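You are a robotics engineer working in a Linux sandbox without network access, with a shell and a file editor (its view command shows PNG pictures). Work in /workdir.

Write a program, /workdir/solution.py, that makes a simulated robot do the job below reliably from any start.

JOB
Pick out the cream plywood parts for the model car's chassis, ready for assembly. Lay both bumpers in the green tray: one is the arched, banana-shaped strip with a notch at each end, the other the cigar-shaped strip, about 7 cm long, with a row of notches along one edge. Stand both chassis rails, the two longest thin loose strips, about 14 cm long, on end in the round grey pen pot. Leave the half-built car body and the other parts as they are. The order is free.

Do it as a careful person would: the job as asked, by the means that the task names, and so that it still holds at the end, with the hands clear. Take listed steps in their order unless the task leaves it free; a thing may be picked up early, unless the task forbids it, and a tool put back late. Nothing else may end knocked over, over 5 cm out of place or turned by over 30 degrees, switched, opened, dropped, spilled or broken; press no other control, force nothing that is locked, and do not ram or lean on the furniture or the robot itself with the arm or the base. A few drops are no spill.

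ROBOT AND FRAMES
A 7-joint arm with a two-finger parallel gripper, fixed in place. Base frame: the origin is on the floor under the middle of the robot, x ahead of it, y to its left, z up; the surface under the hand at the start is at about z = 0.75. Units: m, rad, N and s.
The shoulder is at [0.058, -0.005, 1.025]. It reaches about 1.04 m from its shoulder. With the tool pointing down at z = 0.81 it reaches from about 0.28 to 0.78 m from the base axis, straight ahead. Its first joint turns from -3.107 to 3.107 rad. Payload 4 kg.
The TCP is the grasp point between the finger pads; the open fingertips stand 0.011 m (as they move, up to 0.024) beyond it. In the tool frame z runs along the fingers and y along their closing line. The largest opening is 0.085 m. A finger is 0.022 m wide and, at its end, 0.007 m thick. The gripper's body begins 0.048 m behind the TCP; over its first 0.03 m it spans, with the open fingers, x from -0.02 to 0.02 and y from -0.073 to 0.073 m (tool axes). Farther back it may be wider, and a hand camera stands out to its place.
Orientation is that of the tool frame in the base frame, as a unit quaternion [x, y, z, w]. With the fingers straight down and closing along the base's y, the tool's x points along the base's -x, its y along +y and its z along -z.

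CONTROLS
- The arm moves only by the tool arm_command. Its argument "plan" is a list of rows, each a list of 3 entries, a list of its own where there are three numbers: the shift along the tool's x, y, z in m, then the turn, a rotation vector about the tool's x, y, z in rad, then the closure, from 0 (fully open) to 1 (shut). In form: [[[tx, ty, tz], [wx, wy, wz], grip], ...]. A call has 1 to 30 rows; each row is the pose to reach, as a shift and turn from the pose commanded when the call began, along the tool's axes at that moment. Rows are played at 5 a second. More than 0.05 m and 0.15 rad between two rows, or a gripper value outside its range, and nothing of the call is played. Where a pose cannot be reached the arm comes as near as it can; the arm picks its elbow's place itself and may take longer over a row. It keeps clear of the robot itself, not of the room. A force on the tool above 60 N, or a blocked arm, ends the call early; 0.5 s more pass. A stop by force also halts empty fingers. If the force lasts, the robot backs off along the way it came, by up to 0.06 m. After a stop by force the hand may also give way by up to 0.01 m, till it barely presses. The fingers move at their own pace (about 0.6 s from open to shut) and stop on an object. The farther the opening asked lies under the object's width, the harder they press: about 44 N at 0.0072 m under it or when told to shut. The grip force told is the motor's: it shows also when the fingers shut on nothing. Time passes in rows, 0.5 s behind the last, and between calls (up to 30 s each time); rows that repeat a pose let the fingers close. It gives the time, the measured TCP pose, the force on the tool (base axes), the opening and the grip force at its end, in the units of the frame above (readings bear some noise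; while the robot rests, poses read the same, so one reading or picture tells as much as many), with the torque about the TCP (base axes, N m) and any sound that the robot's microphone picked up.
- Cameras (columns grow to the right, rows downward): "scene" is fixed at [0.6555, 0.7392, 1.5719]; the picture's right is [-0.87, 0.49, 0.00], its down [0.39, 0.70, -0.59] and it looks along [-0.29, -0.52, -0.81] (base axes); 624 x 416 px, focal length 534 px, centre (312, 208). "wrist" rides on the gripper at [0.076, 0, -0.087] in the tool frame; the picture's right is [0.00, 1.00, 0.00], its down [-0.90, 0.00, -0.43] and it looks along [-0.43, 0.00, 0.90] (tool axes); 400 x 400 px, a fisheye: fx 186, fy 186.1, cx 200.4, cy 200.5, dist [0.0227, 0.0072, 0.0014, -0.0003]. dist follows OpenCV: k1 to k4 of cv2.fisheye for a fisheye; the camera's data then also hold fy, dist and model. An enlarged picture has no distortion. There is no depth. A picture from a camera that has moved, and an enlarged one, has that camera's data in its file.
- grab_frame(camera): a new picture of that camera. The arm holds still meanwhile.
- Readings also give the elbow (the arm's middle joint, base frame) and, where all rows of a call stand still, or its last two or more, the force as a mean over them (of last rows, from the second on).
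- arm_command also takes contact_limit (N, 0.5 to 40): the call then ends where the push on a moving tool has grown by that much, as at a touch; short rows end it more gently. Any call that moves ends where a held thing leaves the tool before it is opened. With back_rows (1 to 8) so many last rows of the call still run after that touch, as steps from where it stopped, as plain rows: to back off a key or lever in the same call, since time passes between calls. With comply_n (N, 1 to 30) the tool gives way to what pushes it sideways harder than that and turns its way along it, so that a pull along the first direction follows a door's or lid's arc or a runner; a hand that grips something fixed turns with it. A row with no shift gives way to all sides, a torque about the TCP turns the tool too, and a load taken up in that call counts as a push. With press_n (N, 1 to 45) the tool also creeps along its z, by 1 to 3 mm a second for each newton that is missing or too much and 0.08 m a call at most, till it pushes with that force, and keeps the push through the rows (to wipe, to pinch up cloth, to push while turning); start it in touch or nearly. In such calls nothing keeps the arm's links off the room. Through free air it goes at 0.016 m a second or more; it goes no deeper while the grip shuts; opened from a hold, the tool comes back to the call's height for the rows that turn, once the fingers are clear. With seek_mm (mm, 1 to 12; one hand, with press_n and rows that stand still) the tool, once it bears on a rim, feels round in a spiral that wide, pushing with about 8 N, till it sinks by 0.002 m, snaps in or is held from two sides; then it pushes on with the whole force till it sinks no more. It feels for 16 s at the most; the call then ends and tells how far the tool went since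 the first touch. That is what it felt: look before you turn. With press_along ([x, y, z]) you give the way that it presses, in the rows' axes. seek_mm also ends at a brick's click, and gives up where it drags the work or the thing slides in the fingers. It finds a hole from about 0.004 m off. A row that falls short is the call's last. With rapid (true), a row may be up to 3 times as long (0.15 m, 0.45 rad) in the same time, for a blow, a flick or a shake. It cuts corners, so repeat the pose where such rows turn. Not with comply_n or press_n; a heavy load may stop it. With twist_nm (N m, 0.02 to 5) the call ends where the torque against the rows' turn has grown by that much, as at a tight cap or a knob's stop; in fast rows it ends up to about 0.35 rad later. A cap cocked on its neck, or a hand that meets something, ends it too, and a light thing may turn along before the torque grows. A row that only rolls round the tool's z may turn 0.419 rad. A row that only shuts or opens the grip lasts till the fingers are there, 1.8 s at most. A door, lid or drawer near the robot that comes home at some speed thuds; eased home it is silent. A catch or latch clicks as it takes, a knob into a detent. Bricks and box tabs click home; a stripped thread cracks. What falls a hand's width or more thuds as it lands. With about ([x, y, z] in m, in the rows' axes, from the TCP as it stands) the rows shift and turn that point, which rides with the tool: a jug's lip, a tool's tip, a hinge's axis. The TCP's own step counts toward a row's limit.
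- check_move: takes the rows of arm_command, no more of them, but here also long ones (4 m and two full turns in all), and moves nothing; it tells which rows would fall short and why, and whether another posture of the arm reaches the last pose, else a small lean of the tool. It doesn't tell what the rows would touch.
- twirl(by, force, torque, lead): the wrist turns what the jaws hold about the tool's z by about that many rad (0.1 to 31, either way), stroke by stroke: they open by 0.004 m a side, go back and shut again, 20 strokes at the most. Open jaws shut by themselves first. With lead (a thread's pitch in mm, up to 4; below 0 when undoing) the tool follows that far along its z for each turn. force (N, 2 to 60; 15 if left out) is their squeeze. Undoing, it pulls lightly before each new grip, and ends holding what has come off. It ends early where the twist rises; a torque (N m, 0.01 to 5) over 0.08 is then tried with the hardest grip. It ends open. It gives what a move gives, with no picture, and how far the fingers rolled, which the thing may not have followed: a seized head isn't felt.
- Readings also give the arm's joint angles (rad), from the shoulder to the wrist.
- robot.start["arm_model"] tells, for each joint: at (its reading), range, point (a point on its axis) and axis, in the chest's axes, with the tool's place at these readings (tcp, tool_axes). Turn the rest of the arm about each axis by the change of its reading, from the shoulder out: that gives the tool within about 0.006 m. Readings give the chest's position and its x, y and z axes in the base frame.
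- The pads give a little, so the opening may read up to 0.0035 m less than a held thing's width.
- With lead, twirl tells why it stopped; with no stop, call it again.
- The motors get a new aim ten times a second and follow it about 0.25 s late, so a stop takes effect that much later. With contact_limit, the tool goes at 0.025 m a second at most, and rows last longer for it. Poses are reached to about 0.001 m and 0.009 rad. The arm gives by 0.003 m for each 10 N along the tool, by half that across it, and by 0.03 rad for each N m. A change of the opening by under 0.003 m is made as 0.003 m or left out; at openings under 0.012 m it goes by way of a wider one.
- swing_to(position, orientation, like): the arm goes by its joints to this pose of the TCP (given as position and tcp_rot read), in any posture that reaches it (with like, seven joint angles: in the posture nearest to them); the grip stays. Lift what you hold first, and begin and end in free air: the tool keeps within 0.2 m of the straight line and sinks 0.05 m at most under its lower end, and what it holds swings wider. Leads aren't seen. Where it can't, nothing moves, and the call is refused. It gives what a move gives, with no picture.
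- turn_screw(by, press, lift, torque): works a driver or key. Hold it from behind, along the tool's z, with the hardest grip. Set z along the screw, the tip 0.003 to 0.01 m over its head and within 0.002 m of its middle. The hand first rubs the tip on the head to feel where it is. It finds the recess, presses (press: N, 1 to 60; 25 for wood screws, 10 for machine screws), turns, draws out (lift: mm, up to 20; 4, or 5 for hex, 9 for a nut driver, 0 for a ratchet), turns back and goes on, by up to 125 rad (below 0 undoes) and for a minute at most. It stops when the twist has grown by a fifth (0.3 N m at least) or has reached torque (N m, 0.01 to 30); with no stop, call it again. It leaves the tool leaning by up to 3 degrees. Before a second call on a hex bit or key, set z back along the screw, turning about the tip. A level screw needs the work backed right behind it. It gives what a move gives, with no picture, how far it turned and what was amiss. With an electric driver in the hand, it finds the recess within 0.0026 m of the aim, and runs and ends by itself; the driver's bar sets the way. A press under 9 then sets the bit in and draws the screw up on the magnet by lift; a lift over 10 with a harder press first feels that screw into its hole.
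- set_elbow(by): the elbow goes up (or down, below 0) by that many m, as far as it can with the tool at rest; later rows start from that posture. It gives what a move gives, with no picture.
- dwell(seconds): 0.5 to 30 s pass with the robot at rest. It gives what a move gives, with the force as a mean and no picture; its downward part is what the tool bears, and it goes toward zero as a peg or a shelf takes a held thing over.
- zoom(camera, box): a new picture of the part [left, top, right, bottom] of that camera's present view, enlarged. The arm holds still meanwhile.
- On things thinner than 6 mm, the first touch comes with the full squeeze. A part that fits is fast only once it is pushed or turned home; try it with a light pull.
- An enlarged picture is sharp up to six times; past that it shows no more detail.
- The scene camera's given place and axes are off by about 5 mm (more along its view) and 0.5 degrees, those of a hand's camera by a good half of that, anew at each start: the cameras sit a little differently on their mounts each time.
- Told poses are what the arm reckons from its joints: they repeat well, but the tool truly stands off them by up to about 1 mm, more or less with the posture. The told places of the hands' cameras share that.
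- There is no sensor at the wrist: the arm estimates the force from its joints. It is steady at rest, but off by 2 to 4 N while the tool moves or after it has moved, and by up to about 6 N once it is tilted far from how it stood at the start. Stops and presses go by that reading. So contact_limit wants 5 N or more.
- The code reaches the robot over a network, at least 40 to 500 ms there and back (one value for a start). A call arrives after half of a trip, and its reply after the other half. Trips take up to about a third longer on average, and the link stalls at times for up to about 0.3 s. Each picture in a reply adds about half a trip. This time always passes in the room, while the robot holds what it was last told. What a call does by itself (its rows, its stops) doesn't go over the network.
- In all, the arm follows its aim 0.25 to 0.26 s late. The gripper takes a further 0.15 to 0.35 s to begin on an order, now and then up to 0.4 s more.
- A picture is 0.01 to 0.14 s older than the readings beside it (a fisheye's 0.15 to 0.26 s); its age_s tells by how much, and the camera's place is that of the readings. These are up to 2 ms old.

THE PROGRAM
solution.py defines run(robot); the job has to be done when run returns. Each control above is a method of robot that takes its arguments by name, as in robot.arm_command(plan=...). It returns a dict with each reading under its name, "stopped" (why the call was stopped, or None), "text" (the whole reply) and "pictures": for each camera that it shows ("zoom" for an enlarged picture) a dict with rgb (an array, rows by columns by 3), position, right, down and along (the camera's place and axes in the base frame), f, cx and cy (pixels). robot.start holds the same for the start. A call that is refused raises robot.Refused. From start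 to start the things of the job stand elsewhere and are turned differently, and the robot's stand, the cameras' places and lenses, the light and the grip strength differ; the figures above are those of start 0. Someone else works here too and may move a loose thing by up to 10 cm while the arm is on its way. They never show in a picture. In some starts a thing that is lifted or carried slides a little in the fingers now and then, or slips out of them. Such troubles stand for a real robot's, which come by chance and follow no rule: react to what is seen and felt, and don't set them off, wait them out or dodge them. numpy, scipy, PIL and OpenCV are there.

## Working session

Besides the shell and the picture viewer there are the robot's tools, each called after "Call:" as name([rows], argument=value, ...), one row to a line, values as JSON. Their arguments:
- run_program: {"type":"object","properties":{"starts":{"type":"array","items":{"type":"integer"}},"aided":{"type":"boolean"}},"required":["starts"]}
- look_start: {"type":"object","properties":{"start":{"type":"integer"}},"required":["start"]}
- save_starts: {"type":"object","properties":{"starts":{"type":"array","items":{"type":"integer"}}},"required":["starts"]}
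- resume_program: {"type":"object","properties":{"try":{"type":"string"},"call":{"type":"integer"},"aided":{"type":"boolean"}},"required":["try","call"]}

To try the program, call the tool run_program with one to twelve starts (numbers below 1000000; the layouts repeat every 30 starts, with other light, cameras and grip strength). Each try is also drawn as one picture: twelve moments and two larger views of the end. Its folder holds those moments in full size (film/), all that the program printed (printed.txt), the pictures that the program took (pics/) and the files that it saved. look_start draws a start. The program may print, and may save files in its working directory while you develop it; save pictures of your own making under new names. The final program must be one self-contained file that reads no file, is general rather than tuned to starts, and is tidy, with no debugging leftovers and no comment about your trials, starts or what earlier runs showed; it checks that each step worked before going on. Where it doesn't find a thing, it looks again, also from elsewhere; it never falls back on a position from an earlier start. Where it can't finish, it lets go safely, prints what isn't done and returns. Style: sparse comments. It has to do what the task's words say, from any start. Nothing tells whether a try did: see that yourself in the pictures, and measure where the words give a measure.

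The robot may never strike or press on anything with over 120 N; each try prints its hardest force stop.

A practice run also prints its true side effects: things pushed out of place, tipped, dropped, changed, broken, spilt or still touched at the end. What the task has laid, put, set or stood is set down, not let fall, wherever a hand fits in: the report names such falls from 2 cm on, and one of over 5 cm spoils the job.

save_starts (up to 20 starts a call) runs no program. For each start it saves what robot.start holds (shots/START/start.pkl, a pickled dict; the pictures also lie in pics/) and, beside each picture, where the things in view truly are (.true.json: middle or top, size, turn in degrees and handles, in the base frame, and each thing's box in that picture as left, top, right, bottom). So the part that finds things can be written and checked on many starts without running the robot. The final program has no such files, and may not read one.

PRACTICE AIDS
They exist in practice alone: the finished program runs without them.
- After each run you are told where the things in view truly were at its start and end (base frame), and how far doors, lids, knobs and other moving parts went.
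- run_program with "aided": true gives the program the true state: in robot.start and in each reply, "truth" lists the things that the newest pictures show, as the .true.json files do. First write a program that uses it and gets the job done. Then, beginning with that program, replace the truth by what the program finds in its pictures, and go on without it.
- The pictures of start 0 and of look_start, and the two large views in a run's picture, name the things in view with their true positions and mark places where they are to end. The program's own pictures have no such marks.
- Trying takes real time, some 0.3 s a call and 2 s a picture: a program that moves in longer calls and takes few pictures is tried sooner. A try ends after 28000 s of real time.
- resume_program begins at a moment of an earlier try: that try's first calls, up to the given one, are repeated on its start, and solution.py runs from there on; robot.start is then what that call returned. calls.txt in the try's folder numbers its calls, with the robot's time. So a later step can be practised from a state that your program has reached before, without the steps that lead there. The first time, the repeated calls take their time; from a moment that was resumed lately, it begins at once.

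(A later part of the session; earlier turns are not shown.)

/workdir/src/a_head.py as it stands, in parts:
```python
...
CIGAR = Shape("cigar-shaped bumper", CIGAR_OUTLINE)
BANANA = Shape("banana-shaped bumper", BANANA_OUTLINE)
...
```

View /workdir/runs/011_start0/film.png

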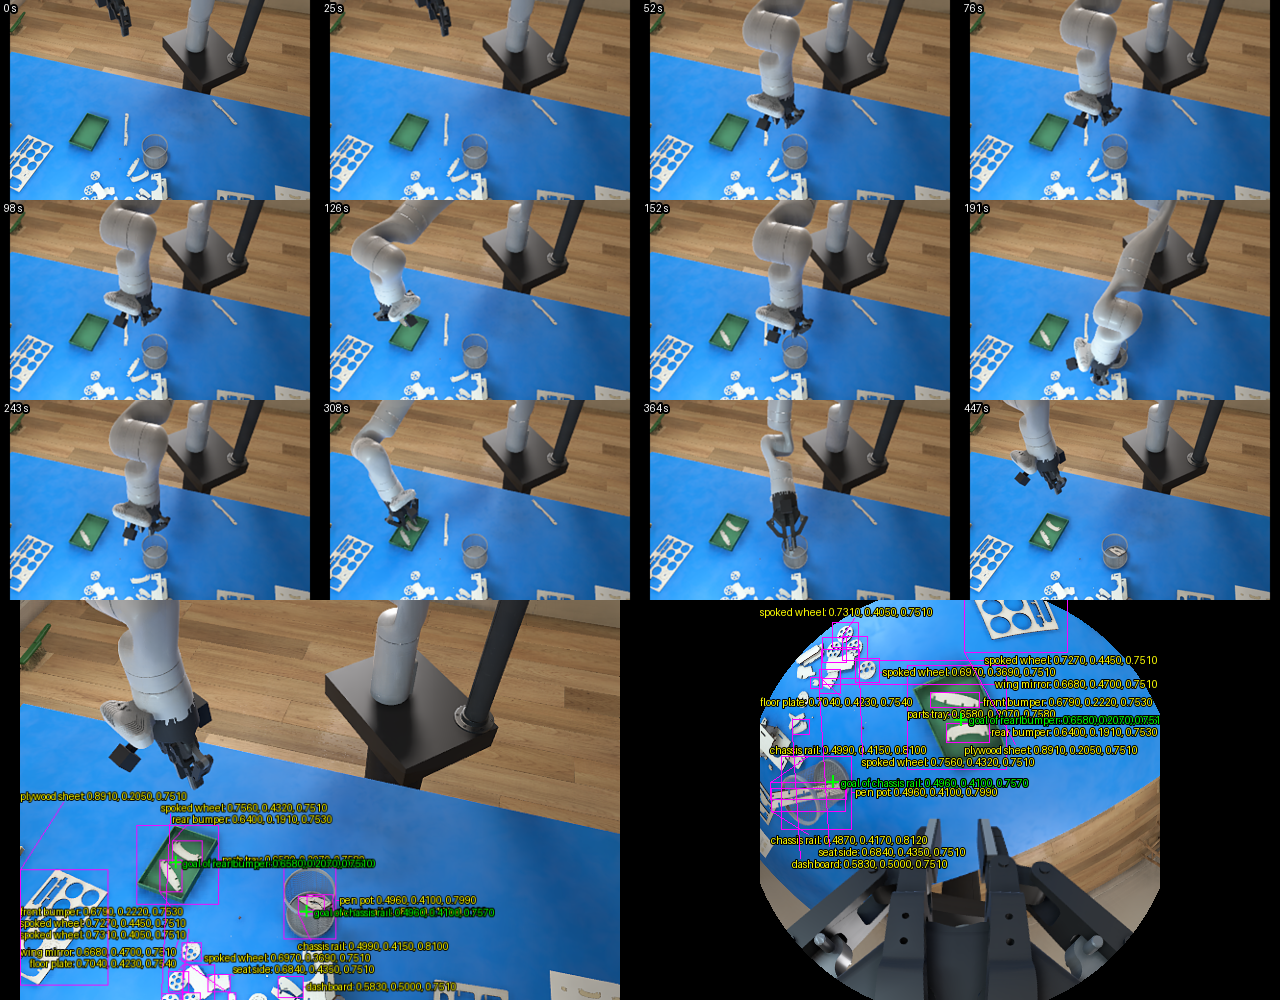

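```bash
cd /workdir && cut -c1-190 runs/011_start0/printed.txt | sed -e 's/ q=\[.*\]//' | sed -n 1,200p
```

```text
   #1 grab_frame {'camera': 'scene'}
 find_pot -> [[0.4955, 0.4196], 2.3049] (0.6s)
 find_tray -> Tray(centre=array([0.6546692 , 0.21552472]), yaw=np.float64(0.7134093169054567), score=np.float64(0.9525719267654752)) (0.2s)
   #2 zoom {'camera': 'scene', 'box': [1, 100, 375, 349]}
 find_parts -> [<chassi c=[0.5329, 0.2701, 0.7546] yaw=63.5 pitch=0.0 s=0.968>, <chassi c=[0.8198, 0.1686, 0.7513] yaw=-53.1 pitch=0.0 s=0.572>, <chassi c=[0.88, 0.1896, 0.752] yaw=36.8 pitc
 find_parts -> [<cigar- c=[0.5478, 0.2977, 0.7498] yaw=63.5 pitch=0.0 s=0.742>, <cigar- c=[0.5152, 0.2347, 0.7514] yaw=-116.0 pitch=0.0 s=0.649>, <cigar- c=[0.5677, 0.4058, 0.7475] yaw=-149.
 find_parts -> [<banana c=[0.517, 0.2325, 0.7503] yaw=-116.0 pitch=0.0 s=0.596>, <banana c=[0.5524, 0.3019, 0.7538] yaw=57.6 pitch=0.0 s=0.593>, <banana c=[0.8374, 0.1436, 0.7521] yaw=-52.7 
   #3 zoom {'camera': 'scene', 'box': [1, 165, 375, 414]}
 find_parts -> [<chassi c=[0.5327, 0.2698, 0.7538] yaw=63.5 pitch=0.0 s=0.969>, <chassi c=[0.88, 0.19, 0.7523] yaw=36.8 pitch=0.0 s=0.612>, <chassi c=[0.8406, 0.2434, 0.752] yaw=-143.1 pitch
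 find_parts -> [<cigar- c=[0.5754, 0.415, 0.7589] yaw=33.9 pitch=0.0 s=0.966>, <cigar- c=[0.5476, 0.297, 0.7486] yaw=63.6 pitch=0.0 s=0.742>, <cigar- c=[0.5701, 0.4547, 0.7514] yaw=176.8 pit
 find_parts -> [<banana c=[0.5695, 0.4549, 0.7597] yaw=-4.3 pitch=0.0 s=0.972>, <banana c=[0.5695, 0.4122, 0.7548] yaw=31.8 pitch=0.0 s=0.628>, <banana c=[0.5523, 0.3013, 0.7529] yaw=57.7 pi
   #4 zoom {'camera': 'scene', 'box': [248, 100, 622, 349]}
 find_parts -> [<chassi c=[0.1777, 0.3848, 0.7551] yaw=-85.6 pitch=0.0 s=0.960>, <chassi c=[0.2996, 0.1595, 0.7536] yaw=-45.2 pitch=0.0 s=0.524>, <chassi c=[0.3691, 0.0885, 0.7526] yaw=-45.1
 find_parts -> [<cigar- c=[0.1766, 0.3489, 0.7499] yaw=-85.7 pitch=0.0 s=0.769>, <cigar- c=[0.1728, 0.4167, 0.7509] yaw=93.4 pitch=0.0 s=0.667>, <cigar- c=[0.5683, 0.4072, 0.7505] yaw=-149.5
 find_parts -> [<banana c=[0.1742, 0.3436, 0.7492] yaw=-85.0 pitch=0.0 s=0.680>, <banana c=[0.1678, 0.4204, 0.7503] yaw=-94.7 pitch=0.0 s=0.594>, <banana c=[0.1759, 0.3792, 0.755] yaw=-82.7 
   #5 zoom {'camera': 'scene', 'box': [248, 165, 622, 414]}
 find_parts -> [<chassi c=[0.1781, 0.3851, 0.7557] yaw=-85.5 pitch=0.0 s=0.955>, <chassi c=[0.3429, 0.6421, 0.7531] yaw=-38.2 pitch=0.0 s=0.524>, <chassi c=[0.3245, 0.1186, 0.7518] yaw=-29.3
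 find_parts -> [<cigar- c=[0.5743, 0.4127, 0.753] yaw=-146.3 pitch=0.0 s=0.848>, <cigar- c=[0.1767, 0.3487, 0.7499] yaw=-85.8 pitch=0.0 s=0.771>, <cigar- c=[0.1733, 0.4174, 0.7518] yaw=93.5 
 find_parts -> [<banana c=[0.5696, 0.4552, 0.7605] yaw=-4.3 pitch=0.0 s=0.969>, <banana c=[0.5683, 0.4119, 0.7546] yaw=-148.6 pitch=0.0 s=0.670>, <banana c=[0.1741, 0.343, 0.7487] yaw=-83.5 
   #6 swing_to rows=0 t=41.7 p=[0.5824, 0.1916, 1.0053] F=[2.3, 0.0, -1.4] gap=0.0851 g=0.0  
   #7 arm_command rows=2 t=42.7 p=[0.5826, 0.1914, 0.9554] F=[2.4, -1.3, -0.7] gap=0.0851 g=0.1  
   #8 arm_command rows=1 t=43.6 p=[0.5826, 0.1917, 0.9547] F=[1.7, -0.6, -0.7] gap=0.0851 g=0.1  
   #9 zoom {'camera': 'wrist', 'box': [122, 150, 279, 307]}
   #10 arm_command rows=1 t=45.4 p=[0.5826, 0.1917, 0.9549] F=[1.7, -0.6, -0.7] gap=0.0265 g=0.0  
   #11 zoom {'camera': 'wrist', 'box': [122, 150, 279, 307]}
 camera_offset -> [[-0.0013, 0.0001, 0.006], 0.8428] (0.2s)
   #12 grab_frame {'camera': 'wrist'}
 find_pot -> [[0.4985, 0.4111], 2.3561] (0.3s)
 find_tray -> Tray(centre=array([0.66014385, 0.20766306]), yaw=np.float64(0.7086264862844344), score=np.float64(1.0)) (0.1s)
   #13 zoom {'camera': 'wrist', 'box': [150, 58, 264, 172]}
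 find_parts -> [] (0.3s)
 find_parts -> [] (0.2s)
   #14 arm_command rows=7 t=49.4 p=[0.4397, 0.363, 0.9547] F=[2.6, -0.2, -0.6] gap=0.0265 g=0.0  
   #15 grab_frame {'camera': 'wrist'}
 find_pot -> [[0.4987, 0.4129], 2.4754] (0.6s)
 find_tray -> Tray(centre=array([0.66008168, 0.20993334]), yaw=np.float64(0.6997059206386669), score=np.float64(0.8909972770592239)) (0.1s)
   #16 arm_command rows=3 t=51.8 p=[0.5144, 0.3702, 0.9544] F=[0.5, -1.1, -1.2] gap=0.0265 g=0.1  
   #17 grab_frame {'camera': 'wrist'}
 find_pot -> [[0.4985, 0.4133], 2.3780] (0.5s)
 find_tray -> Tray(centre=array([0.66002125, 0.21003652]), yaw=np.float64(0.7053676321513068), score=np.float64(0.9336412898640846)) (0.1s)
 find_parts -> [<cigar- c=[0.5781, 0.4064, 0.7568] yaw=34.3 pitch=0.0 s=0.965>, <cigar- c=[0.5519, 0.2895, 0.7472] yaw=63.6 pitch=0.0 s=0.763>, <cigar- c=[0.7224, 0.5086, 0.7508] yaw=115.9 p
   #18 zoom {'camera': 'wrist', 'box': [160, 72, 252, 164]}
 find_parts -> [<cigar- c=[0.5786, 0.4054, 0.7553] yaw=34.3 pitch=0.0 s=0.973>, <cigar- c=[0.5751, 0.4492, 0.7443] yaw=176.4 pitch=0.0 s=0.614>] (1.0s)
 find -> [<cigar- c=[0.5786, 0.4053, 0.753] yaw=34.3 pitch=0.0 s=0.973>, view] (4.7s)
   #19 check every row is in reach
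 choose_grasp -> Grasp(along=0.012, facing=1, tilt=np.float64(0.24434609527920614)) (0.7s)
   #20 arm_command rows=1 t=58.9 p=[0.514, 0.3702, 0.9546] F=[1.3, 0.2, -1.3] gap=0.0237 g=0.0  
   #21 arm_command rows=5 t=60.7 p=[0.5882, 0.4119, 0.886] F=[1.2, -0.1, -1.0] gap=0.0237 g=0.0  
   #22 grab_frame {'camera': 'wrist'}
 find_pot -> [[0.7099, 0.5021], 0.2492] (0.3s)
 find_tray -> Tray(centre=array([0.65845321, 0.2064403 ]), yaw=np.float64(3.8349853863408456), score=np.float64(0.8967920725562647)) (0.1s)
   #23 arm_command rows=4 t=63.0 p=[0.5881, 0.4121, 0.8064] F=[1.5, 0.5, -0.8] gap=0.0237 g=0.0  
   #24 zoom {'camera': 'wrist', 'box': [149, 182, 253, 286]}
 confirm -> <cigar- c=[0.5778, 0.4048, 0.753] yaw=34.2 pitch=0.0 s=0.968> (0.1s)
   #25 arm_command rows=1 t=64.2 p=[0.588, 0.4119, 0.8062] F=[1.3, 0.4, -1.2] gap=0.0237 g=0.1  
   #26 arm_command rows=6 t=66.0 p=[0.588, 0.4116, 0.7806] F=[1.5, 0.4, -0.4] gap=0.0237 g=0.2  
   #27 arm_command rows=11 t=67.9 p=[0.5879, 0.4116, 0.7795] F=[1.6, -1.0, 1.2] gap=0.0237 g=0.0 STOP stopped in row 6: the force on the tool c
 touch -> 0.0034 (0.0s)
cigar-shaped bumper: a finger came down on something
   #28 arm_command rows=7 t=69.9 p=[0.5881, 0.4113, 0.9552] F=[1.7, -0.8, -1.0] gap=0.0237 g=0.0  
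   #29 arm_command rows=3 t=71.1 p=[0.5164, 0.362, 0.9548] F=[1.3, 0.4, -0.7] gap=0.0237 g=0.1  
   #30 grab_frame {'camera': 'wrist'}
 find_pot -> [[0.4995, 0.4113], 2.4182] (0.5s)
 find_tray -> Tray(centre=array([0.65938572, 0.20749827]), yaw=np.float64(0.7147148263177118), score=np.float64(0.9226831421006179)) (0.1s)
 find_parts -> [<cigar- c=[0.5782, 0.4039, 0.7555] yaw=34.3 pitch=0.0 s=0.968>, <cigar- c=[0.5514, 0.287, 0.7462] yaw=63.5 pitch=0.0 s=0.766>, <cigar- c=[0.7224, 0.5058, 0.7489] yaw=116.0 pi
   #31 zoom {'camera': 'wrist', 'box': [156, 72, 248, 164]}
 find_parts -> [<cigar- c=[0.579, 0.4052, 0.7548] yaw=34.3 pitch=0.0 s=0.972>, <cigar- c=[0.5751, 0.4495, 0.7434] yaw=176.8 pitch=0.0 s=0.614>] (0.6s)
 find -> [<cigar- c=[0.579, 0.4052, 0.753] yaw=34.3 pitch=0.0 s=0.972>, view] (3.7s)
   #32 check every row is in reach
 choose_grasp -> Grasp(along=0.012, facing=1, tilt=np.float64(0.24434609527920614)) (0.8s)
   #33 arm_command rows=1 t=76.9 p=[0.5166, 0.3618, 0.9547] F=[1.1, 1.4, -0.6] gap=0.0237 g=0.1  
   #34 arm_command rows=5 t=78.5 p=[0.5889, 0.4126, 0.8865] F=[1.6, 1.3, -0.9] gap=0.0237 g=0.0  
   #35 grab_frame {'camera': 'wrist'}
 find_pot -> [[0.71, 0.5046], 0.2655] (0.5s)
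 find_tray -> Tray(centre=array([0.65915495, 0.20502263]), yaw=np.float64(3.8587418336745762), score=np.float64(0.9091215646602596)) (0.1s)
   #36 arm_command rows=4 t=81.2 p=[0.5884, 0.4114, 0.8057] F=[1.0, 0.7, -1.1] gap=0.0237 g=0.1  
   #37 zoom {'camera': 'wrist', 'box': [148, 182, 252, 286]}
 confirm -> <cigar- c=[0.578, 0.4049, 0.753] yaw=34.2 pitch=0.0 s=0.967> (0.1s)
   #38 arm_command rows=1 t=82.3 p=[0.5883, 0.4116, 0.8058] F=[1.1, 0.9, -0.9] gap=0.0237 g=0.1  
   #39 arm_command rows=6 t=84.1 p=[0.5878, 0.4117, 0.7802] F=[1.7, 2.3, 0.4] gap=0.0237 g=0.2  
   #40 arm_command rows=11 t=86.3 p=[0.5875, 0.412, 0.779] F=[1.3, 1.4, 1.2] gap=0.0237 g=0.0 STOP stopped in row 8: the force on the tool chang
 touch -> 0.0029 (0.0s)
   #41 arm_command rows=1 t=87.3 p=[0.588, 0.4118, 0.7797] F=[0.8, -0.7, 0.4] gap=0.0124 g=0.0  
   #42 arm_command rows=1 t=88.5 p=[0.5877, 0.4116, 0.7793] F=[0.3, -0.9, 0.8] gap=0.0205 g=0.1  
cigar-shaped bumper: the fingers missed it
   #43 arm_command rows=7 t=90.6 p=[0.5885, 0.4123, 0.9551] F=[1.5, -0.6, -1.7] gap=0.0205 g=0.0  
   #44 arm_command rows=3 t=91.8 p=[0.5169, 0.3618, 0.9552] F=[2.3, 0.8, -1.2] gap=0.0205 g=0.1  
   #45 grab_frame {'camera': 'wrist'}
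 find_pot -> [[0.4979, 0.4116], 2.3998] (0.5s)
 find_tray -> Tray(centre=array([0.65800195, 0.20917608]), yaw=np.float64(3.8560533826002903), score=np.float64(0.9218335983041865)) (0.1s)
 find_parts -> [<cigar- c=[0.5769, 0.4048, 0.7555] yaw=34.2 pitch=0.0 s=0.969>, <cigar- c=[0.5502, 0.2878, 0.7465] yaw=63.8 pitch=0.0 s=0.773>, <cigar- c=[0.7204, 0.5065, 0.7489] yaw=116.2 p
   #46 zoom {'camera': 'wrist', 'box': [154, 72, 246, 164]}
 find_parts -> [<cigar- c=[0.5791, 0.4053, 0.755] yaw=34.3 pitch=0.0 s=0.973>, <cigar- c=[0.5721, 0.4489, 0.7484] yaw=-3.7 pitch=0.0 s=0.612>] (0.9s)
 find -> [<cigar- c=[0.5791, 0.4053, 0.753] yaw=34.3 pitch=0.0 s=0.973>, view] (4.4s)
   #47 check every row is in reach
 choose_grasp -> Grasp(along=0.008, facing=-1, tilt=np.float64(-0.24434609527920614)) (0.9s)
   #48 arm_command rows=1 t=98.8 p=[0.5167, 0.3621, 0.955] F=[2.3, 1.1, -0.7] gap=0.0244 g=0.1  
   #49 arm_command rows=24 t=104.2 p=[0.5684, 0.3977, 0.9542] F=[-0.7, -0.6, -1.5] gap=0.0244 g=0.0  
   #50 arm_command rows=10 t=107.1 p=[0.5858, 0.4103, 0.8853] F=[1.1, 0.3, -1.6] gap=0.0244 g=0.1  
   #51 grab_frame {'camera': 'wrist'}
 find_pot -> [[0.4943, 0.4089], 2.4900] (0.6s)
 find_tray -> Tray(centre=array([0.65131073, 0.20515468]), yaw=np.float64(0.7644506507673194), score=np.float64(0.8002725491866111)) (0.1s)
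   #52 arm_command rows=4 t=109.7 p=[0.5861, 0.4107, 0.8062] F=[1.2, -0.6, -0.5] gap=0.0244 g=0.0  
   #53 zoom {'camera': 'wrist', 'box': [146, 127, 254, 235]}
 confirm -> <cigar- c=[0.5752, 0.4017, 0.753] yaw=34.4 pitch=0.0 s=0.973> (0.1s)
   #54 arm_command rows=1 t=110.8 p=[0.5825, 0.4062, 0.8056] F=[1.7, 0.1, -1.9] gap=0.0244 g=0.1  
   #55 arm_command rows=6 t=112.6 p=[0.5817, 0.4062, 0.7808] F=[2.8, -0.5, -0.5] gap=0.0244 g=0.1  
   #56 arm_command rows=11 t=115.4 p=[0.5819, 0.406, 0.7758] F=[1.5, 0.5, 0.8] gap=0.0244 g=0.0 STOP stopped in row 11: the force on the tool chan
 touch -> -0.0003 (0.0s)
   #57 arm_command rows=1 t=116.6 p=[0.5819, 0.4059, 0.7761] F=[1.1, -0.2, -0.5] gap=0.0161 g=17.4  
   #58 arm_command rows=1 t=117.5 p=[0.5819, 0.4058, 0.7761] F=[1.0, -0.2, -0.7] gap=0.0161 g=43.6  
   #59 arm_command rows=4 t=118.9 p=[0.5819, 0.4062, 0.8061] F=[1.8, 0.6, -1.9] gap=0.0161 g=43.5  
   #60 zoom {'camera': 'wrist', 'box': [141, 145, 260, 264]}
 fit_held -> <cigar- c=[0.5746, 0.4004, 0.7833] yaw=34.6 pitch=-0.2 s=0.999> (0.4s)
 route -> [<Pose [0.5817, 0.4061, 0.9058] [214.4, -14.0, 0.0]>, <Pose [0.6721, 0.2142, 0.9058] [98.8, -14.0, 0.0]>, <Pose [0.6721, 0.2142, 0.8079] [98.8, -14.0, 0.0]>] (0.1s)
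   #61 check every row is in reach
   #62 arm_command rows=24 t=125.6 p=[0.6674, 0.2233, 0.9051] F=[1.9, 0.0, -1.7] gap=0.0161 g=43.7  
   #63 arm_command rows=5 t=127.2 p=[0.6722, 0.2146, 0.8079] F=[1.7, 0.7, -0.7] gap=0.0161 g=44.2  
   #64 zoom {'camera': 'wrist', 'box': [139, 143, 260, 263]}
 fit_held -> <cigar- c=[0.67, 0.2225, 0.7851] yaw=-80.8 pitch=0.2 s=0.999> (0.6s)
   #65 grab_frame {'camera': 'wrist'}
 find_pot -> [[0.5349, 0.1923], 0.0685] (0.5s)
 find_tray -> Tray(centre=array([0.65842865, 0.20747979]), yaw=np.float64(3.8752828674428987), score=np.float64(0.7303569764190512)) (0.2s)
 route -> [<Pose [0.6721, 0.2142, 0.8079] [98.8, -14.0, 0.0]>, <Pose [0.6797, 0.2168, 0.8079] [97.0, -14.0, 0.0]>, <Pose [0.6797, 0.2168, 0.8079] [97.0, -14.0, 0.0]>] (0.0s)
   #66 check every row is in reach
   #67 arm_command rows=3 t=130.8 p=[0.6794, 0.217, 0.8078] F=[1.6, 0.5, 0.6] gap=0.0161 g=43.9  
   #68 zoom {'camera': 'wrist', 'box': [139, 144, 259, 264]}
 fit_held -> <cigar- c=[0.6775, 0.2253, 0.785] yaw=-83.5 pitch=0.1 s=1.000> (0.5s)
   #69 grab_frame {'camera': 'wrist'}
 find_pot -> [[0.535, 0.2019], 0.0726] (0.2s)
 find_tray -> Tray(centre=array([0.6587871, 0.2070065]), yaw=np.float64(0.7394637847329545), score=np.float64(0.7296819787985865)) (0.1s)
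   #70 arm_command rows=1 t=133.3 p=[0.6802, 0.2164, 0.8076] F=[0.9, 0.7, -0.4] gap=0.0161 g=44.3  
   #71 arm_command rows=5 t=134.9 p=[0.6804, 0.2165, 0.7831] F=[0.7, 0.7, -0.2] gap=0.0161 g=43.3  
   #72 arm_command rows=13 t=137.8 p=[0.6805, 0.2166, 0.7782] F=[0.6, -0.8, -0.3] gap=0.0161 g=43.8 STOP stopped in row 11: the force on the tool c
 touch -> 0.0003 (0.0s)
   #73 arm_command rows=1 t=139.4 p=[0.6802, 0.2156, 0.7782] F=[2.2, -0.7, -0.4] gap=0.0239 g=0.0  
   #74 arm_command rows=3 t=140.6 p=[0.6803, 0.2164, 0.8081] F=[0.4, 0.4, -1.2] gap=0.0239 g=0.1  
 lay -> True (0.0s)
   #75 arm_command rows=6 t=142.5 p=[0.6797, 0.2163, 0.9554] F=[0.9, -0.4, -1.5] gap=0.0239 g=0.0  
   #76 arm_command rows=15 t=146.1 p=[0.5867, 0.1845, 0.955] F=[3.2, 0.9, -1.1] gap=0.0239 g=0.0  
   #77 grab_frame {'camera': 'wrist'}
 find_pot -> [[0.4969, 0.41], 2.0955] (0.6s)
 find_tray -> Tray(centre=array([0.65987915, 0.20784739]), yaw=np.float64(0.7086264862844344), score=np.float64(0.9070064947844912)) (0.1s)
   #78 zoom {'camera': 'wrist', 'box': [143, 58, 257, 173]}
 find_parts -> [<cigar- c=[0.6816, 0.2224, 0.758] yaw=-83.1 pitch=0.0 s=0.968>, <cigar- c=[0.6816, 0.2223, 0.7579] yaw=-83.1 pitch=0.0 s=0.968>] (1.5s)
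 find_parts -> [<banana c=[0.6842, 0.222, 0.749] yaw=95.7 pitch=0.0 s=0.584>, <banana c=[0.6841, 0.2219, 0.7498] yaw=95.7 pitch=0.0 s=0.582>] (1.0s)
   #79 arm_command rows=7 t=152.0 p=[0.5105, 0.4074, 0.9542] F=[2.4, 0.8, -1.8] gap=0.0239 g=0.0  
   #80 grab_frame {'camera': 'wrist'}
 find_pot -> [[0.499, 0.4127], 2.2396] (0.5s)
 find_tray -> Tray(centre=array([0.66004952, 0.21053384]), yaw=np.float64(0.6956629739810967), score=np.float64(0.8156022288898414)) (0.1s)
 find_parts -> [<banana c=[0.5726, 0.4464, 0.7558] yaw=-4.3 pitch=0.0 s=0.977>, <banana c=[0.5566, 0.2896, 0.7416] yaw=62.9 pitch=0.0 s=0.725>, <banana c=[0.3531, 0.3638, 0.7589] yaw=-157.1 
   #81 zoom {'camera': 'wrist', 'box': [162, 74, 250, 162]}
 find_parts -> [<banana c=[0.5725, 0.4458, 0.7549] yaw=-4.1 pitch=0.0 s=0.975>, <banana c=[0.5827, 0.5115, 0.7456] yaw=-70.0 pitch=0.0 s=0.468>] (1.2s)
 find -> [<banana c=[0.5725, 0.4458, 0.753] yaw=-4.1 pitch=0.0 s=0.975>, view] (4.6s)
   #82 check every row is in reach
 choose_grasp -> Grasp(along=0.008, facing=1, tilt=np.float64(0.24434609527920614)) (2.8s)
   #83 arm_command rows=1 t=160.8 p=[0.5102, 0.4074, 0.9543] F=[1.6, 0.7, -1.9] gap=0.0239 g=0.1  
   #84 arm_command rows=11 t=163.7 p=[0.5809, 0.4477, 0.8861] F=[2.7, 1.2, -0.6] gap=0.0239 g=0.1  
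   #85 grab_frame {'camera': 'wrist'}
 find_pot -> [[0.7073, 0.5015], 0.2570] (0.5s)
 find_tray -> Tray(centre=array([0.66118655, 0.20191224]), yaw=np.float64(3.843881712500341), score=np.float64(0.8479635719706552)) (0.2s)
   #86 arm_command rows=4 t=166.2 p=[0.5807, 0.4485, 0.8057] F=[1.8, 0.1, -0.6] gap=0.0239 g=0.0  
   #87 zoom {'camera': 'wrist', 'box': [157, 183, 252, 278]}
 confirm -> <banana c=[0.5718, 0.4435, 0.753] yaw=-4.2 pitch=0.0 s=0.960> (0.1s)
   #88 arm_command rows=1 t=167.3 p=[0.5803, 0.446, 0.8057] F=[2.4, 0.6, -0.4] gap=0.0239 g=0.0  
   #89 arm_command rows=6 t=169.1 p=[0.5805, 0.4456, 0.7805] F=[0.4, -0.8, 0.1] gap=0.0239 g=0.1  
   #90 arm_command rows=11 t=171.3 p=[0.5803, 0.4461, 0.779] F=[1.0, 0.0, -0.6] gap=0.0239 g=0.1 STOP stopped in row 8: the force on the tool ch
 touch -> 0.0029 (0.0s)
banana-shaped bumper: a finger came down on something
   #91 arm_command rows=7 t=173.3 p=[0.5801, 0.4457, 0.9554] F=[1.5, -0.1, -1.8] gap=0.0239 g=0.1  
   #92 arm_command rows=9 t=175.7 p=[0.5135, 0.3985, 0.9548] F=[1.8, 0.4, -1.0] gap=0.0239 g=0.1  
   #93 grab_frame {'camera': 'wrist'}
 find_pot -> [[0.4989, 0.4119], 2.1968] (0.8s)
 find_tray -> Tray(centre=array([0.66026735, 0.2085144 ]), yaw=np.float64(3.854453741536621), score=np.float64(0.8277911784975879)) (0.2s)
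 find_parts -> [<banana c=[0.5723, 0.4457, 0.7552] yaw=-4.1 pitch=0.0 s=0.974>, <banana c=[0.6829, 0.2235, 0.7579] yaw=96.3 pitch=0.0 s=0.716>, <banana c=[0.5567, 0.2896, 0.7406] yaw=62.3 pi
   #94 zoom {'camera': 'wrist', 'box': [156, 73, 243, 161]}
 find_parts -> [<banana c=[0.5726, 0.4455, 0.7553] yaw=-4.0 pitch=0.0 s=0.975>, <banana c=[0.5826, 0.5116, 0.7467] yaw=-70.2 pitch=0.0 s=0.467>] (0.9s)
 find -> [<banana c=[0.5726, 0.4455, 0.753] yaw=-4.0 pitch=0.0 s=0.975>, view] (5.9s)
   #95 check every row is in reach
 choose_grasp -> Grasp(along=0.012, facing=1, tilt=np.float64(0.24434609527920614)) (2.4s)
   #96 arm_command rows=1 t=185.4 p=[0.5135, 0.3986, 0.9547] F=[1.8, 0.4, -1.0] gap=0.0239 g=0.1  
   #97 arm_command rows=12 t=188.6 p=[0.5853, 0.4468, 0.886] F=[2.0, -0.7, -1.2] gap=0.0239 g=0.1  
   #98 grab_frame {'camera': 'wrist'}
 find_pot -> [[0.7023, 0.4958], 0.2843] (0.6s)
 find_tray -> Tray(centre=array([0.65944784, 0.20310665]), yaw=np.float64(0.7012680384858655), score=np.float64(0.8417614118445613)) (0.1s)
   #99 arm_command rows=4 t=191.4 p=[0.5852, 0.4464, 0.8056] F=[0.6, -1.4, -2.4] gap=0.0239 g=0.2  
   #100 zoom {'camera': 'wrist', 'box': [158, 188, 252, 281]}
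 confirm -> <banana c=[0.5727, 0.442, 0.753] yaw=-4.3 pitch=0.0 s=0.918> (0.1s)
   #101 arm_command rows=1 t=192.6 p=[0.5856, 0.4428, 0.8061] F=[-1.0, 1.1, -1.0] gap=0.0239 g=0.0  
   #102 arm_command rows=6 t=194.4 p=[0.5855, 0.4429, 0.7808] F=[1.5, 1.5, 0.6] gap=0.0239 g=0.0  
   #103 arm_command rows=11 t=196.6 p=[0.5853, 0.4432, 0.7793] F=[0.9, -1.2, 1.3] gap=0.0239 g=0.0 STOP stopped in row 8: the force on the tool c
 touch -> 0.0032 (0.0s)
   #104 arm_command rows=1 t=197.8 p=[0.586, 0.4429, 0.7793] F=[0.9, 0.0, 0.2] gap=0.012 g=0.1  
   #105 arm_command rows=1 t=198.9 p=[0.5858, 0.4431, 0.779] F=[0.3, -0.2, 0.0] gap=0.02 g=0.1  
banana-shaped bumper: the fingers missed it
   #106 arm_command rows=7 t=200.9 p=[0.5857, 0.4433, 0.9546] F=[-0.3, 0.0, -1.7] gap=0.02 g=0.1  
   #107 arm_command rows=10 t=203.6 p=[0.5139, 0.3986, 0.955] F=[2.5, 0.3, -2.0] gap=0.02 g=0.0  
   #108 grab_frame {'camera': 'wrist'}
 find_pot -> [[0.499, 0.4119], 2.3021] (0.5s)
 find_tray -> Tray(centre=array([0.65978924, 0.20865132]), yaw=np.float64(0.7034549822851114), score=np.float64(0.8349363140109176)) (0.1s)
```

```bash
cd /workdir && cut -c1-170 runs/011_start0/printed.txt | sed -e 's/ q=\[.*\]//' | sed -n 200,420p | grep -v -e find_parts -e find_tray -e grab_frame -e ' zoom ' ; ls runs/011_start0/pics | head -30
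```

```text
 find -> [<banana c=[0.5726, 0.4454, 0.753] yaw=-4.1 pitch=0.0 s=0.975>, view] (4.8s)
   #110 check every row is in reach
 choose_grasp -> Grasp(along=0.012, facing=-1, tilt=np.float64(-0.24434609527920614)) (1.3s)
   #111 arm_command rows=1 t=211.7 p=[0.5139, 0.3986, 0.9545] F=[2.3, 0.7, -1.8] gap=0.0239 g=0.1  
   #112 arm_command rows=24 t=217.3 p=[0.5859, 0.4469, 0.9203] F=[1.5, 0.1, -2.9] gap=0.0239 g=0.0  
   #113 arm_command rows=1 t=218.9 p=[0.5863, 0.4471, 0.886] F=[2.1, -0.6, -1.1] gap=0.0239 g=0.1  
 find_pot -> [[0.4926, 0.4091], 2.5323] (0.6s)
   #115 arm_command rows=4 t=221.7 p=[0.5863, 0.4469, 0.8062] F=[1.9, -0.6, -0.4] gap=0.0239 g=0.1  
 confirm -> <banana c=[0.5682, 0.4432, 0.753] yaw=-4.1 pitch=0.0 s=0.976> (0.1s)
   #117 arm_command rows=1 t=222.8 p=[0.582, 0.4449, 0.8063] F=[3.4, 0.2, -2.2] gap=0.0239 g=0.1  
   #118 arm_command rows=6 t=224.7 p=[0.5814, 0.4446, 0.7809] F=[0.9, 0.5, -1.4] gap=0.0239 g=0.1  
   #119 arm_command rows=11 t=227.5 p=[0.5814, 0.4447, 0.7759] F=[0.8, -1.2, 0.1] gap=0.0239 g=0.1 STOP stopped in row 11: the
 touch -> -0.0002 (0.0s)
   #120 arm_command rows=1 t=228.5 p=[0.5818, 0.4451, 0.7769] F=[1.3, -2.3, 1.2] gap=0.0147 g=16.2  
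   #121 arm_command rows=1 t=229.6 p=[0.5821, 0.4457, 0.7785] F=[3.8, 0.1, 3.2] gap=0.0 g=26.6  
   #122 arm_command rows=1 t=232.0 p=[0.5819, 0.4456, 0.7787] F=[2.6, -0.6, 1.8] gap=0.02 g=0.1  
banana-shaped bumper: the fingers missed it
   #123 arm_command rows=7 t=234.1 p=[0.5816, 0.4441, 0.9543] F=[0.8, 0.1, -2.0] gap=0.02 g=0.0  
   #124 arm_command rows=23 t=239.3 p=[0.5133, 0.3978, 0.9542] F=[1.0, 0.4, -0.7] gap=0.02 g=0.0  
 find_pot -> [[0.4991, 0.412], 2.2133] (0.6s)
 find -> [<banana c=[0.5752, 0.4548, 0.753] yaw=-16.1 pitch=0.0 s=0.974>, view] (4.3s)
   #127 check every row is in reach
 choose_grasp -> Grasp(along=0.018, facing=1, tilt=np.float64(-0.24434609527920614)) (1.0s)
   #128 arm_command rows=1 t=246.3 p=[0.513, 0.3982, 0.9539] F=[0.9, 0.6, -0.8] gap=0.026 g=0.0  
   #129 arm_command rows=17 t=250.5 p=[0.5941, 0.4501, 0.8844] F=[2.3, -0.4, -1.2] gap=0.026 g=0.0  
 find_pot -> [[0.497, 0.408], 0.7771] (0.5s)
   #131 arm_command rows=4 t=253.0 p=[0.5946, 0.4505, 0.8051] F=[2.1, 0.2, -0.7] gap=0.026 g=0.2  
 confirm -> <banana c=[0.5754, 0.4513, 0.753] yaw=-15.7 pitch=0.0 s=0.816> (0.1s)
   #133 arm_command rows=1 t=254.1 p=[0.5952, 0.4471, 0.805] F=[-0.6, 1.9, -0.3] gap=0.026 g=0.0  
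   #134 arm_command rows=6 t=256.0 p=[0.595, 0.4469, 0.7794] F=[1.4, -0.2, 0.1] gap=0.026 g=0.0  
   #135 arm_command rows=11 t=258.7 p=[0.5948, 0.4472, 0.7757] F=[1.6, -0.7, 0.4] gap=0.026 g=0.0 STOP stopped in row 10: th
 touch -> -0.0003 (0.0s)
   #136 arm_command rows=1 t=259.9 p=[0.595, 0.4472, 0.7762] F=[1.8, -0.1, 1.4] gap=0.0184 g=21.3  
   #137 arm_command rows=1 t=261.4 p=[0.5953, 0.4469, 0.7783] F=[2.5, 0.9, 1.1] gap=0.0 g=35.1 STOP stopped in row 1: the hel
   #138 arm_command rows=1 t=262.6 p=[0.5955, 0.4468, 0.7787] F=[1.8, -0.9, 0.9] gap=0.0221 g=0.4  
banana-shaped bumper: the fingers missed it
   #139 arm_command rows=6 t=264.6 p=[0.572, 0.4284, 0.9543] F=[0.5, -0.5, -1.4] gap=0.0221 g=0.0  
   #140 arm_command rows=14 t=268.1 p=[0.5154, 0.407, 0.9546] F=[2.0, -0.7, -1.4] gap=0.0221 g=0.0  
 find_pot -> [[0.499, 0.4126], 2.1090] (0.6s)
 find -> [<banana c=[0.567, 0.4465, 0.753] yaw=-21.1 pitch=0.0 s=0.974>, view] (4.5s)
   #143 check every row is in reach
 choose_grasp -> Grasp(along=0.008, facing=-1, tilt=np.float64(0.24434609527920614)) (2.9s)
   #144 arm_command rows=1 t=276.8 p=[0.5155, 0.4071, 0.9545] F=[2.0, -0.7, -1.5] gap=0.0221 g=0.0  
   #145 arm_command rows=24 t=282.2 p=[0.5757, 0.4451, 0.8859] F=[1.3, 1.4, -0.5] gap=0.0221 g=0.1  
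 find_pot -> [[0.4936, 0.4097], 2.2791] (0.7s)
   #147 arm_command rows=4 t=284.9 p=[0.5767, 0.4458, 0.8061] F=[2.4, -0.3, -1.9] gap=0.0221 g=0.0  
 confirm -> <banana c=[0.5637, 0.4444, 0.753] yaw=-21.2 pitch=0.0 s=0.963> (0.1s)
   #149 arm_command rows=1 t=286.0 p=[0.5733, 0.443, 0.8057] F=[1.4, 1.3, -1.9] gap=0.0221 g=0.1  
   #150 arm_command rows=6 t=288.0 p=[0.5725, 0.4438, 0.7805] F=[3.0, 0.9, 0.1] gap=0.0221 g=0.1  
   #151 arm_command rows=11 t=290.4 p=[0.5726, 0.4438, 0.7758] F=[1.2, 0.7, 1.7] gap=0.0221 g=0.0 STOP stopped in row 9: the
 touch -> -0.0003 (0.0s)
   #152 arm_command rows=1 t=291.4 p=[0.5726, 0.4439, 0.7761] F=[1.5, 1.2, 0.7] gap=0.0156 g=17.3  
   #153 arm_command rows=1 t=292.2 p=[0.5726, 0.4438, 0.7761] F=[1.5, 1.1, 0.6] gap=0.0156 g=44.0  
   #154 arm_command rows=4 t=293.7 p=[0.5728, 0.4438, 0.8062] F=[2.1, 0.9, -1.6] gap=0.0156 g=44.1  
 fit_held -> <banana c=[0.5622, 0.4434, 0.7834] yaw=-18.0 pitch=-0.4 s=0.936> (0.4s)
 route -> [<Pose [0.5645, 0.4377, 0.9058] [154.8, 14.0, 0.0]>, <Pose [0.6484, 0.1847, 0.9058] [110.4, 13.8, 0.0]>, <Pose [0.6484, 0.1847, 0.8079] [110.4, 13.8, 0.0]>] (0.
   #156 check every row is in reach
   #157 arm_command rows=20 t=299.7 p=[0.6488, 0.184, 0.808] F=[1.2, 0.8, 0.1] gap=0.0156 g=43.5  
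 fit_held -> <banana c=[0.6411, 0.1905, 0.7852] yaw=-61.7 pitch=-0.3 s=0.938> (0.6s)
 find_pot -> [[0.713, 0.3916], 0.0693] (0.2s)
   #160 arm_command rows=1 t=302.2 p=[0.6448, 0.1849, 0.8079] F=[2.1, 0.8, -2.0] gap=0.0156 g=43.9  
   #161 arm_command rows=5 t=303.8 p=[0.6443, 0.1853, 0.7838] F=[2.4, 0.4, 1.0] gap=0.0156 g=43.9  
   #162 arm_command rows=13 t=306.6 p=[0.6448, 0.1852, 0.7781] F=[1.1, 1.2, 0.2] gap=0.0156 g=43.3 STOP stopped in row 11: t
 touch -> 0.0002 (0.0s)
   #163 arm_command rows=1 t=307.7 p=[0.6448, 0.1853, 0.778] F=[1.2, 1.2, -0.3] gap=0.0244 g=0.2  
   #164 arm_command rows=3 t=308.9 p=[0.6449, 0.1845, 0.8086] F=[2.1, -0.5, -3.0] gap=0.0244 g=0.1  
 lay -> True (0.0s)
   #165 arm_command rows=6 t=310.7 p=[0.6439, 0.1848, 0.9552] F=[1.6, -0.1, -1.4] gap=0.0244 g=0.1  
   #166 arm_command rows=17 t=314.8 p=[0.5838, 0.185, 0.9552] F=[1.7, 0.2, -0.8] gap=0.0244 g=0.0  
 find_pot -> [[0.4981, 0.4104], 2.1616] (0.4s)
   #169 arm_command rows=4 t=319.9 p=[0.4652, 0.2352, 0.9549] F=[2.6, 1.2, -0.7] gap=0.0244 g=0.1  
 find_pot -> [[0.4971, 0.4118], 2.2321] (0.5s)
 find -> [<chassi c=[0.5374, 0.2609, 0.753] yaw=63.9 pitch=0.0 s=0.976>, view] (4.5s)
   #172 check every row is in reach
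 choose_grasp -> Grasp(along=0.061, facing=-1, tilt=np.float64(0.20943951023931956)) (0.4s)
   #173 arm_command rows=1 t=326.2 p=[0.465, 0.235, 0.9546] F=[2.4, 0.7, -0.4] gap=0.0244 g=0.0  
   #174 arm_command rows=24 t=331.6 p=[0.5579, 0.3088, 0.9551] F=[2.6, -0.1, -1.2] gap=0.0212 g=0.1  
   #175 arm_command rows=4 t=333.1 p=[0.5656, 0.3152, 0.8858] F=[0.5, 0.2, -2.8] gap=0.0212 g=0.1  
 find_pot -> [[0.0, 0.0], 0.0000] (0.0s)
   #177 arm_command rows=4 t=335.2 p=[0.566, 0.3151, 0.8059] F=[0.8, -0.9, -1.6] gap=0.0212 g=0.0  
 confirm -> <chassi c=[0.536, 0.2607, 0.753] yaw=63.8 pitch=0.0 s=0.761> (0.1s)
   #179 arm_command rows=1 t=336.3 p=[0.5646, 0.3147, 0.8062] F=[2.2, -0.2, -1.2] gap=0.0212 g=0.1  
   #180 arm_command rows=6 t=338.2 p=[0.5646, 0.3145, 0.7803] F=[2.1, -0.7, -0.4] gap=0.0212 g=0.0  
   #181 arm_command rows=11 t=341.0 p=[0.5646, 0.3146, 0.7757] F=[1.3, -0.2, -0.4] gap=0.0212 g=0.1 STOP stopped in row 10: th
 touch -> -0.0003 (0.0s)
   #182 arm_command rows=1 t=342.2 p=[0.5648, 0.3146, 0.7759] F=[1.9, -0.2, -0.5] gap=0.0099 g=27.2  
   #183 arm_command rows=1 t=343.1 p=[0.5647, 0.3145, 0.7759] F=[1.9, -0.3, -0.9] gap=0.0099 g=43.9  
   #184 arm_command rows=4 t=344.5 p=[0.5645, 0.3147, 0.8055] F=[2.0, 1.0, -2.3] gap=0.0099 g=44.1  
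 fit_held -> <chassi c=[0.5342, 0.2561, 0.7835] yaw=63.5 pitch=-0.7 s=0.982> (0.7s)
 route -> [<Pose [0.5641, 0.315, 0.8807] [-116.2, 12.0, 0.0]>, <Pose [0.5404, 0.491, 1.0066] [-110.4, -28.6, 0.0]>, <Pose [0.5404, 0.491, 1.0066] [-110.4, -28.6, 0.0]>] (
   #186 check every row is in reach
   #187 arm_command rows=14 t=349.2 p=[0.5405, 0.4909, 1.0068] F=[0.9, 0.5, -1.7] gap=0.0099 g=44.2  
 fit_held -> <chassi c=[0.5261, 0.4575, 0.9479] yaw=69.2 pitch=39.1 s=0.899> (0.6s)
 find_pot -> [[0.4957, 0.4061], 2.4729] (0.7s)
   #190 arm_command rows=7 t=353.7 p=[0.513, 0.4128, 1.039] F=[2.2, 1.2, -2.4] gap=0.0099 g=43.3  
   #191 arm_command rows=29 t=360.3 p=[0.5132, 0.4128, 0.8961] F=[0.7, -0.8, -0.5] gap=0.0099 g=43.7  
   #192 arm_command rows=21 t=363.9 p=[0.5133, 0.4132, 0.8876] F=[1.3, 1.8, 0.1] gap=0.0099 g=43.8 STOP stopped in row 15: 
 touch -> -0.0010 (0.0s)
 find_pot -> [[0.4948, 0.4036], 1.6247] (0.6s)
   #194 arm_command rows=1 t=366.2 p=[0.5125, 0.4126, 0.8876] F=[2.1, 0.9, -1.9] gap=0.0244 g=0.0  
   #195 arm_command rows=5 t=367.9 p=[0.4974, 0.3695, 0.9092] F=[2.0, 1.4, -2.6] gap=0.0248 g=0.2  
 stand -> True (1.0s)
   #196 arm_command rows=3 t=369.1 p=[0.4968, 0.37, 0.9552] F=[1.4, 1.7, -1.9] gap=0.0244 g=0.0  
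   #197 arm_command rows=3 t=370.3 p=[0.4966, 0.37, 1.0052] F=[2.5, 0.4, -1.8] gap=0.0244 g=0.1  
   #198 swing_to rows=0 t=376.6 p=[0.4364, 0.3548, 1.0049] F=[0.7, 0.9, -0.3] gap=0.0244 g=0.0  
   #199 arm_command rows=2 t=377.6 p=[0.4366, 0.3556, 0.9552] F=[1.8, 1.7, -0.5] gap=0.0244 g=0.1  
 find_pot -> [[0.4989, 0.4116], 1.9271] (0.5s)
 find_standing -> [[[0.4989, 0.4436, 0.753], [0.4989, 0.4479, 0.8899]], [[0.5069, 0.4396, 0.753], [0.4973, 0.3641, 0.8669]]] (0.2s)
 count_standing -> 2 (1.2s)
   #202 arm_command rows=9 t=381.8 p=[0.146, 0.3155, 0.9547] F=[1.5, -0.5, -1.0] gap=0.0244 g=0.1  
 find_pot -> [[0.0955, 0.308], 0.2617] (0.5s)
 find -> [<chassi c=[0.1777, 0.3765, 0.753] yaw=-85.1 pitch=0.0 s=0.974>, view] (6.2s)
   #205 check every row is in reach
 choose_grasp -> Grasp(along=-0.057, facing=1, tilt=np.float64(0.3490658503988659)) (0.6s)
   #206 arm_command rows=1 t=389.9 p=[0.1461, 0.3154, 0.9547] F=[1.6, -0.5, -0.9] gap=0.0244 g=0.0  
   #207 arm_command rows=24 t=395.4 p=[0.1706, 0.4214, 0.9552] F=[1.0, 0.3, -1.4] gap=0.0244 g=0.1  
   #208 arm_command rows=5 t=397.0 p=[0.1729, 0.4352, 0.8865] F=[2.0, 1.1, -0.6] gap=0.0248 g=0.1  
 find_pot -> [[0.4972, 0.4071], 0.6343] (0.4s)
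   #210 arm_command rows=4 t=399.9 p=[0.1728, 0.4355, 0.8073] F=[2.8, -0.6, -2.1] gap=0.0244 g=0.0  
 confirm -> <chassi c=[0.1772, 0.3708, 0.753] yaw=-85.2 pitch=0.0 s=0.976> (0.1s)
   #212 arm_command rows=1 t=401.1 p=[0.1721, 0.429, 0.8067] F=[1.7, -0.3, -1.0] gap=0.0244 g=0.0  
   #213 arm_command rows=6 t=403.0 p=[0.1721, 0.4293, 0.7816] F=[2.3, 0.7, -1.1] gap=0.0244 g=0.1  
   #214 arm_command rows=11 t=405.6 p=[0.1723, 0.4294, 0.776] F=[0.7, 1.1, -0.3] gap=0.0244 g=0.1 STOP stopped in row 10: t
 touch -> -0.0004 (0.0s)
   #215 arm_command rows=1 t=407.8 p=[0.1722, 0.4293, 0.7764] F=[0.4, 1.3, -1.5] gap=0.0129 g=16.8  
   #216 arm_command rows=1 t=409.0 p=[0.1722, 0.4294, 0.7764] F=[0.4, 1.4, -1.5] gap=0.0129 g=44.0  
   #217 arm_command rows=4 t=411.2 p=[0.1723, 0.4292, 0.8058] F=[1.7, 0.5, -1.8] gap=0.0129 g=43.9  
 fit_held -> <chassi c=[0.1775, 0.3711, 0.7829] yaw=-85.2 pitch=0.2 s=1.000> (0.5s)
 route -> [<Pose [0.1723, 0.4289, 0.831] [-85.2, 20.0, 0.0]>, <Pose [0.4889, 0.4638, 1.0134] [-95.7, -28.6, 0.0]>, <Pose [0.4889, 0.4638, 1.0134] [-95.7, -28.6, 0.0]>] (0
   #219 check every row is in reach
   #220 arm_command rows=18 t=416.6 p=[0.4889, 0.4635, 1.0131] F=[1.4, 1.3, -2.0] gap=0.0129 g=43.6  
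 fit_held -> <chassi c=[0.4867, 0.442, 0.9543] yaw=-95.3 pitch=-48.2 s=0.863> (0.6s)
 find_pot -> [[0.4963, 0.4055], 1.9891] (0.7s)
   #223 arm_command rows=5 t=420.5 p=[0.4816, 0.4039, 1.0315] F=[1.2, 0.8, -1.0] gap=0.0129 g=43.9  
   #224 arm_command rows=29 t=427.0 p=[0.4816, 0.4049, 0.8895] F=[0.8, 1.3, 0.1] gap=0.0129 g=43.8  
   #225 arm_command rows=21 t=430.1 p=[0.4813, 0.405, 0.8805] F=[3.1, 0.5, 0.6] gap=0.0129 g=43.5 STOP stopped in row 12: 
 touch -> -0.0014 (0.0s)
 find_pot -> [[0.4928, 0.4063], 1.7454] (0.6s)
   #227 arm_command rows=1 t=432.6 p=[0.4814, 0.405, 0.8807] F=[3.0, 0.2, -0.1] gap=0.0248 g=0.0  
   #228 arm_command rows=5 t=434.2 p=[0.4773, 0.3627, 0.9086] F=[1.9, 1.3, -1.3] gap=0.0248 g=0.1  
 stand -> True (1.1s)
   #229 arm_command rows=3 t=435.4 p=[0.4778, 0.3636, 0.9547] F=[2.2, 1.0, -1.1] gap=0.0248 g=0.1  
   #230 arm_command rows=24 t=440.9 p=[0.4376, 0.3591, 0.955] F=[2.1, 0.3, -1.0] gap=0.0248 g=0.1  
   #231 arm_command rows=2 t=442.0 p=[0.4344, 0.3581, 0.9551] F=[2.2, 0.3, -0.6] gap=0.0248 g=0.0  
 find_pot -> [[0.4987, 0.4111], 1.5104] (0.5s)
 find_standing -> [[[0.4867, 0.3951, 0.753], [0.4867, 0.4578, 0.8748]], [[0.5027, 0.3791, 0.753], [0.5051, 0.4576, 0.8652]]] (0.2s)
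 count_standing -> 2 (1.1s)
   #234 arm_command rows=7 t=445.6 p=[0.5878, 0.1852, 0.9551] F=[0.5, 1.0, -1.0] gap=0.0248 g=0.1  
 find_pot -> [[0.4986, 0.4103], 1.8066] (0.6s)
Both bumpers lie in the tray and both rails stand in the pot.
000_scene.json
000_scene.png
000_wrist.json
000_wrist.png
001_scene.json
001_scene.png
002_zoom.json
002_zoom.png
003_zoom.json
003_zoom.png
005_zoom.json
005_zoom.png
007_zoom.json
007_zoom.png
013_zoom.json
013_zoom.png
015_zoom.json
015_zoom.png
016_wrist.json
016_wrist.png
017_zoom.json
017_zoom.png
020_wrist.json
020_wrist.png
022_wrist.json
022_wrist.png
024_zoom.json
024_zoom.png
029_wrist.json
029_wrist.png
```

```bash
cd /workdir && cat > dev/t3.py <<'E'
import sys, pickle, numpy as np, cv2
sys.path.insert(0,'dev'); from sol import *
log=pickle.load(open(sys.argv[1]+'/log.pkl','rb'))
np.set_printoptions(precision=4,suppress=True)
def truth(n,name):
    for k in range(n,-1,-1):
        r=log[k][2]
        if isinstance(r,dict):
            for t in r.get('truth',[]) or []:
                if name in t.get('name',''): return k,t
print(truth(24,'front'))
ims=[]
for nz,nt,name,shape in [(24,27,'front',CIGAR),(37,40,'front',CIGAR),(53,56,'front',CIGAR),(87,90,'rear',BANANA),(100,103,'rear',BANANA),(116,119,'rear',BANANA),(132,135,'rear',BANANA),(148,151,'rear',BANANA)]:
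    k,t=truth(nz,name); r=log[nt][2]
    R=Rotation.from_quat(r['tcp_rot']).as_matrix(); p=np.array(r['position'])
    print(nz,k,t['middle'] if 'middle' in t else t, t.get('turn'), 'local',(np.array(t['middle'])-p)@R)
    ims.append(cv2.resize(log[nz][2]['pictures']['zoom']['rgb'],(400,400)))
cv2.imwrite('dev/o.png',np.vstack([np.hstack(ims[:4]),np.hstack(ims[4:])])[...,::-1])
E
python3 dev/t3.py runs/011_start0
```

```text
(24, {'name': 'front bumper', 'centre': [0.577, 0.403, 0.751], 'size': [0.071, 0.016, 0.003], 'yaw': 33.0, 'tilt': 0, 'foot_top_z': [0.75, 0.753]})Traceback (most recent call last):
  File "/workdir/dev/t3.py", line 16, in <module>
    print(nz,k,t['middle'] if 'middle' in t else t, t.get('turn'), 'local',(np.array(t['middle'])-p)@R)
                                                                                     ~^^^^^^^^^^
KeyError: 'middle'
```

```bash
cd /workdir && sed -i "s/print(nz,k,t\['middle'\] if 'middle' in t else t, t.get('turn'), 'local',(np.array(t\['middle'\])-p)@R)/print(nz,k,t['centre'],t['yaw'],'local',(np.array(t['centre'])-p)@R)/" dev/t3.py && python3 dev/t3.py runs/011_start0
```

```text
(24, {'name': 'front bumper', 'centre': [0.577, 0.403, 0.751], 'size': [0.071, 0.016, 0.003], 'yaw': 33.0, 'tilt': 0, 'foot_top_z': [0.75, 0.753]})
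24 24 [0.577, 0.403, 0.751] 33.0 local [-0.0203  0.0011  0.0243]
37 37 [0.577, 0.403, 0.751] 33.0 local [-0.0199  0.0016  0.024 ]
53 53 [0.577, 0.403, 0.751] 33.0 local [0.0115 0.0003 0.0227]
87 87 [0.571, 0.444, 0.751] -4.0 local [-0.0152  0.0035  0.0251]
100 100 [0.571, 0.444, 0.751] -4.0 local [-0.0205  0.0022  0.0241]
116 116 [0.571, 0.444, 0.751] -4.0 local [ 0.0158 -0.0028  0.0217]
132 132 [0.574, 0.453, 0.751] -16.0 local [-0.0135  0.0082  0.0288]
148 148 [0.565, 0.445, 0.751] -21.0 local [ 0.0011 -0.0022  0.0259]
```

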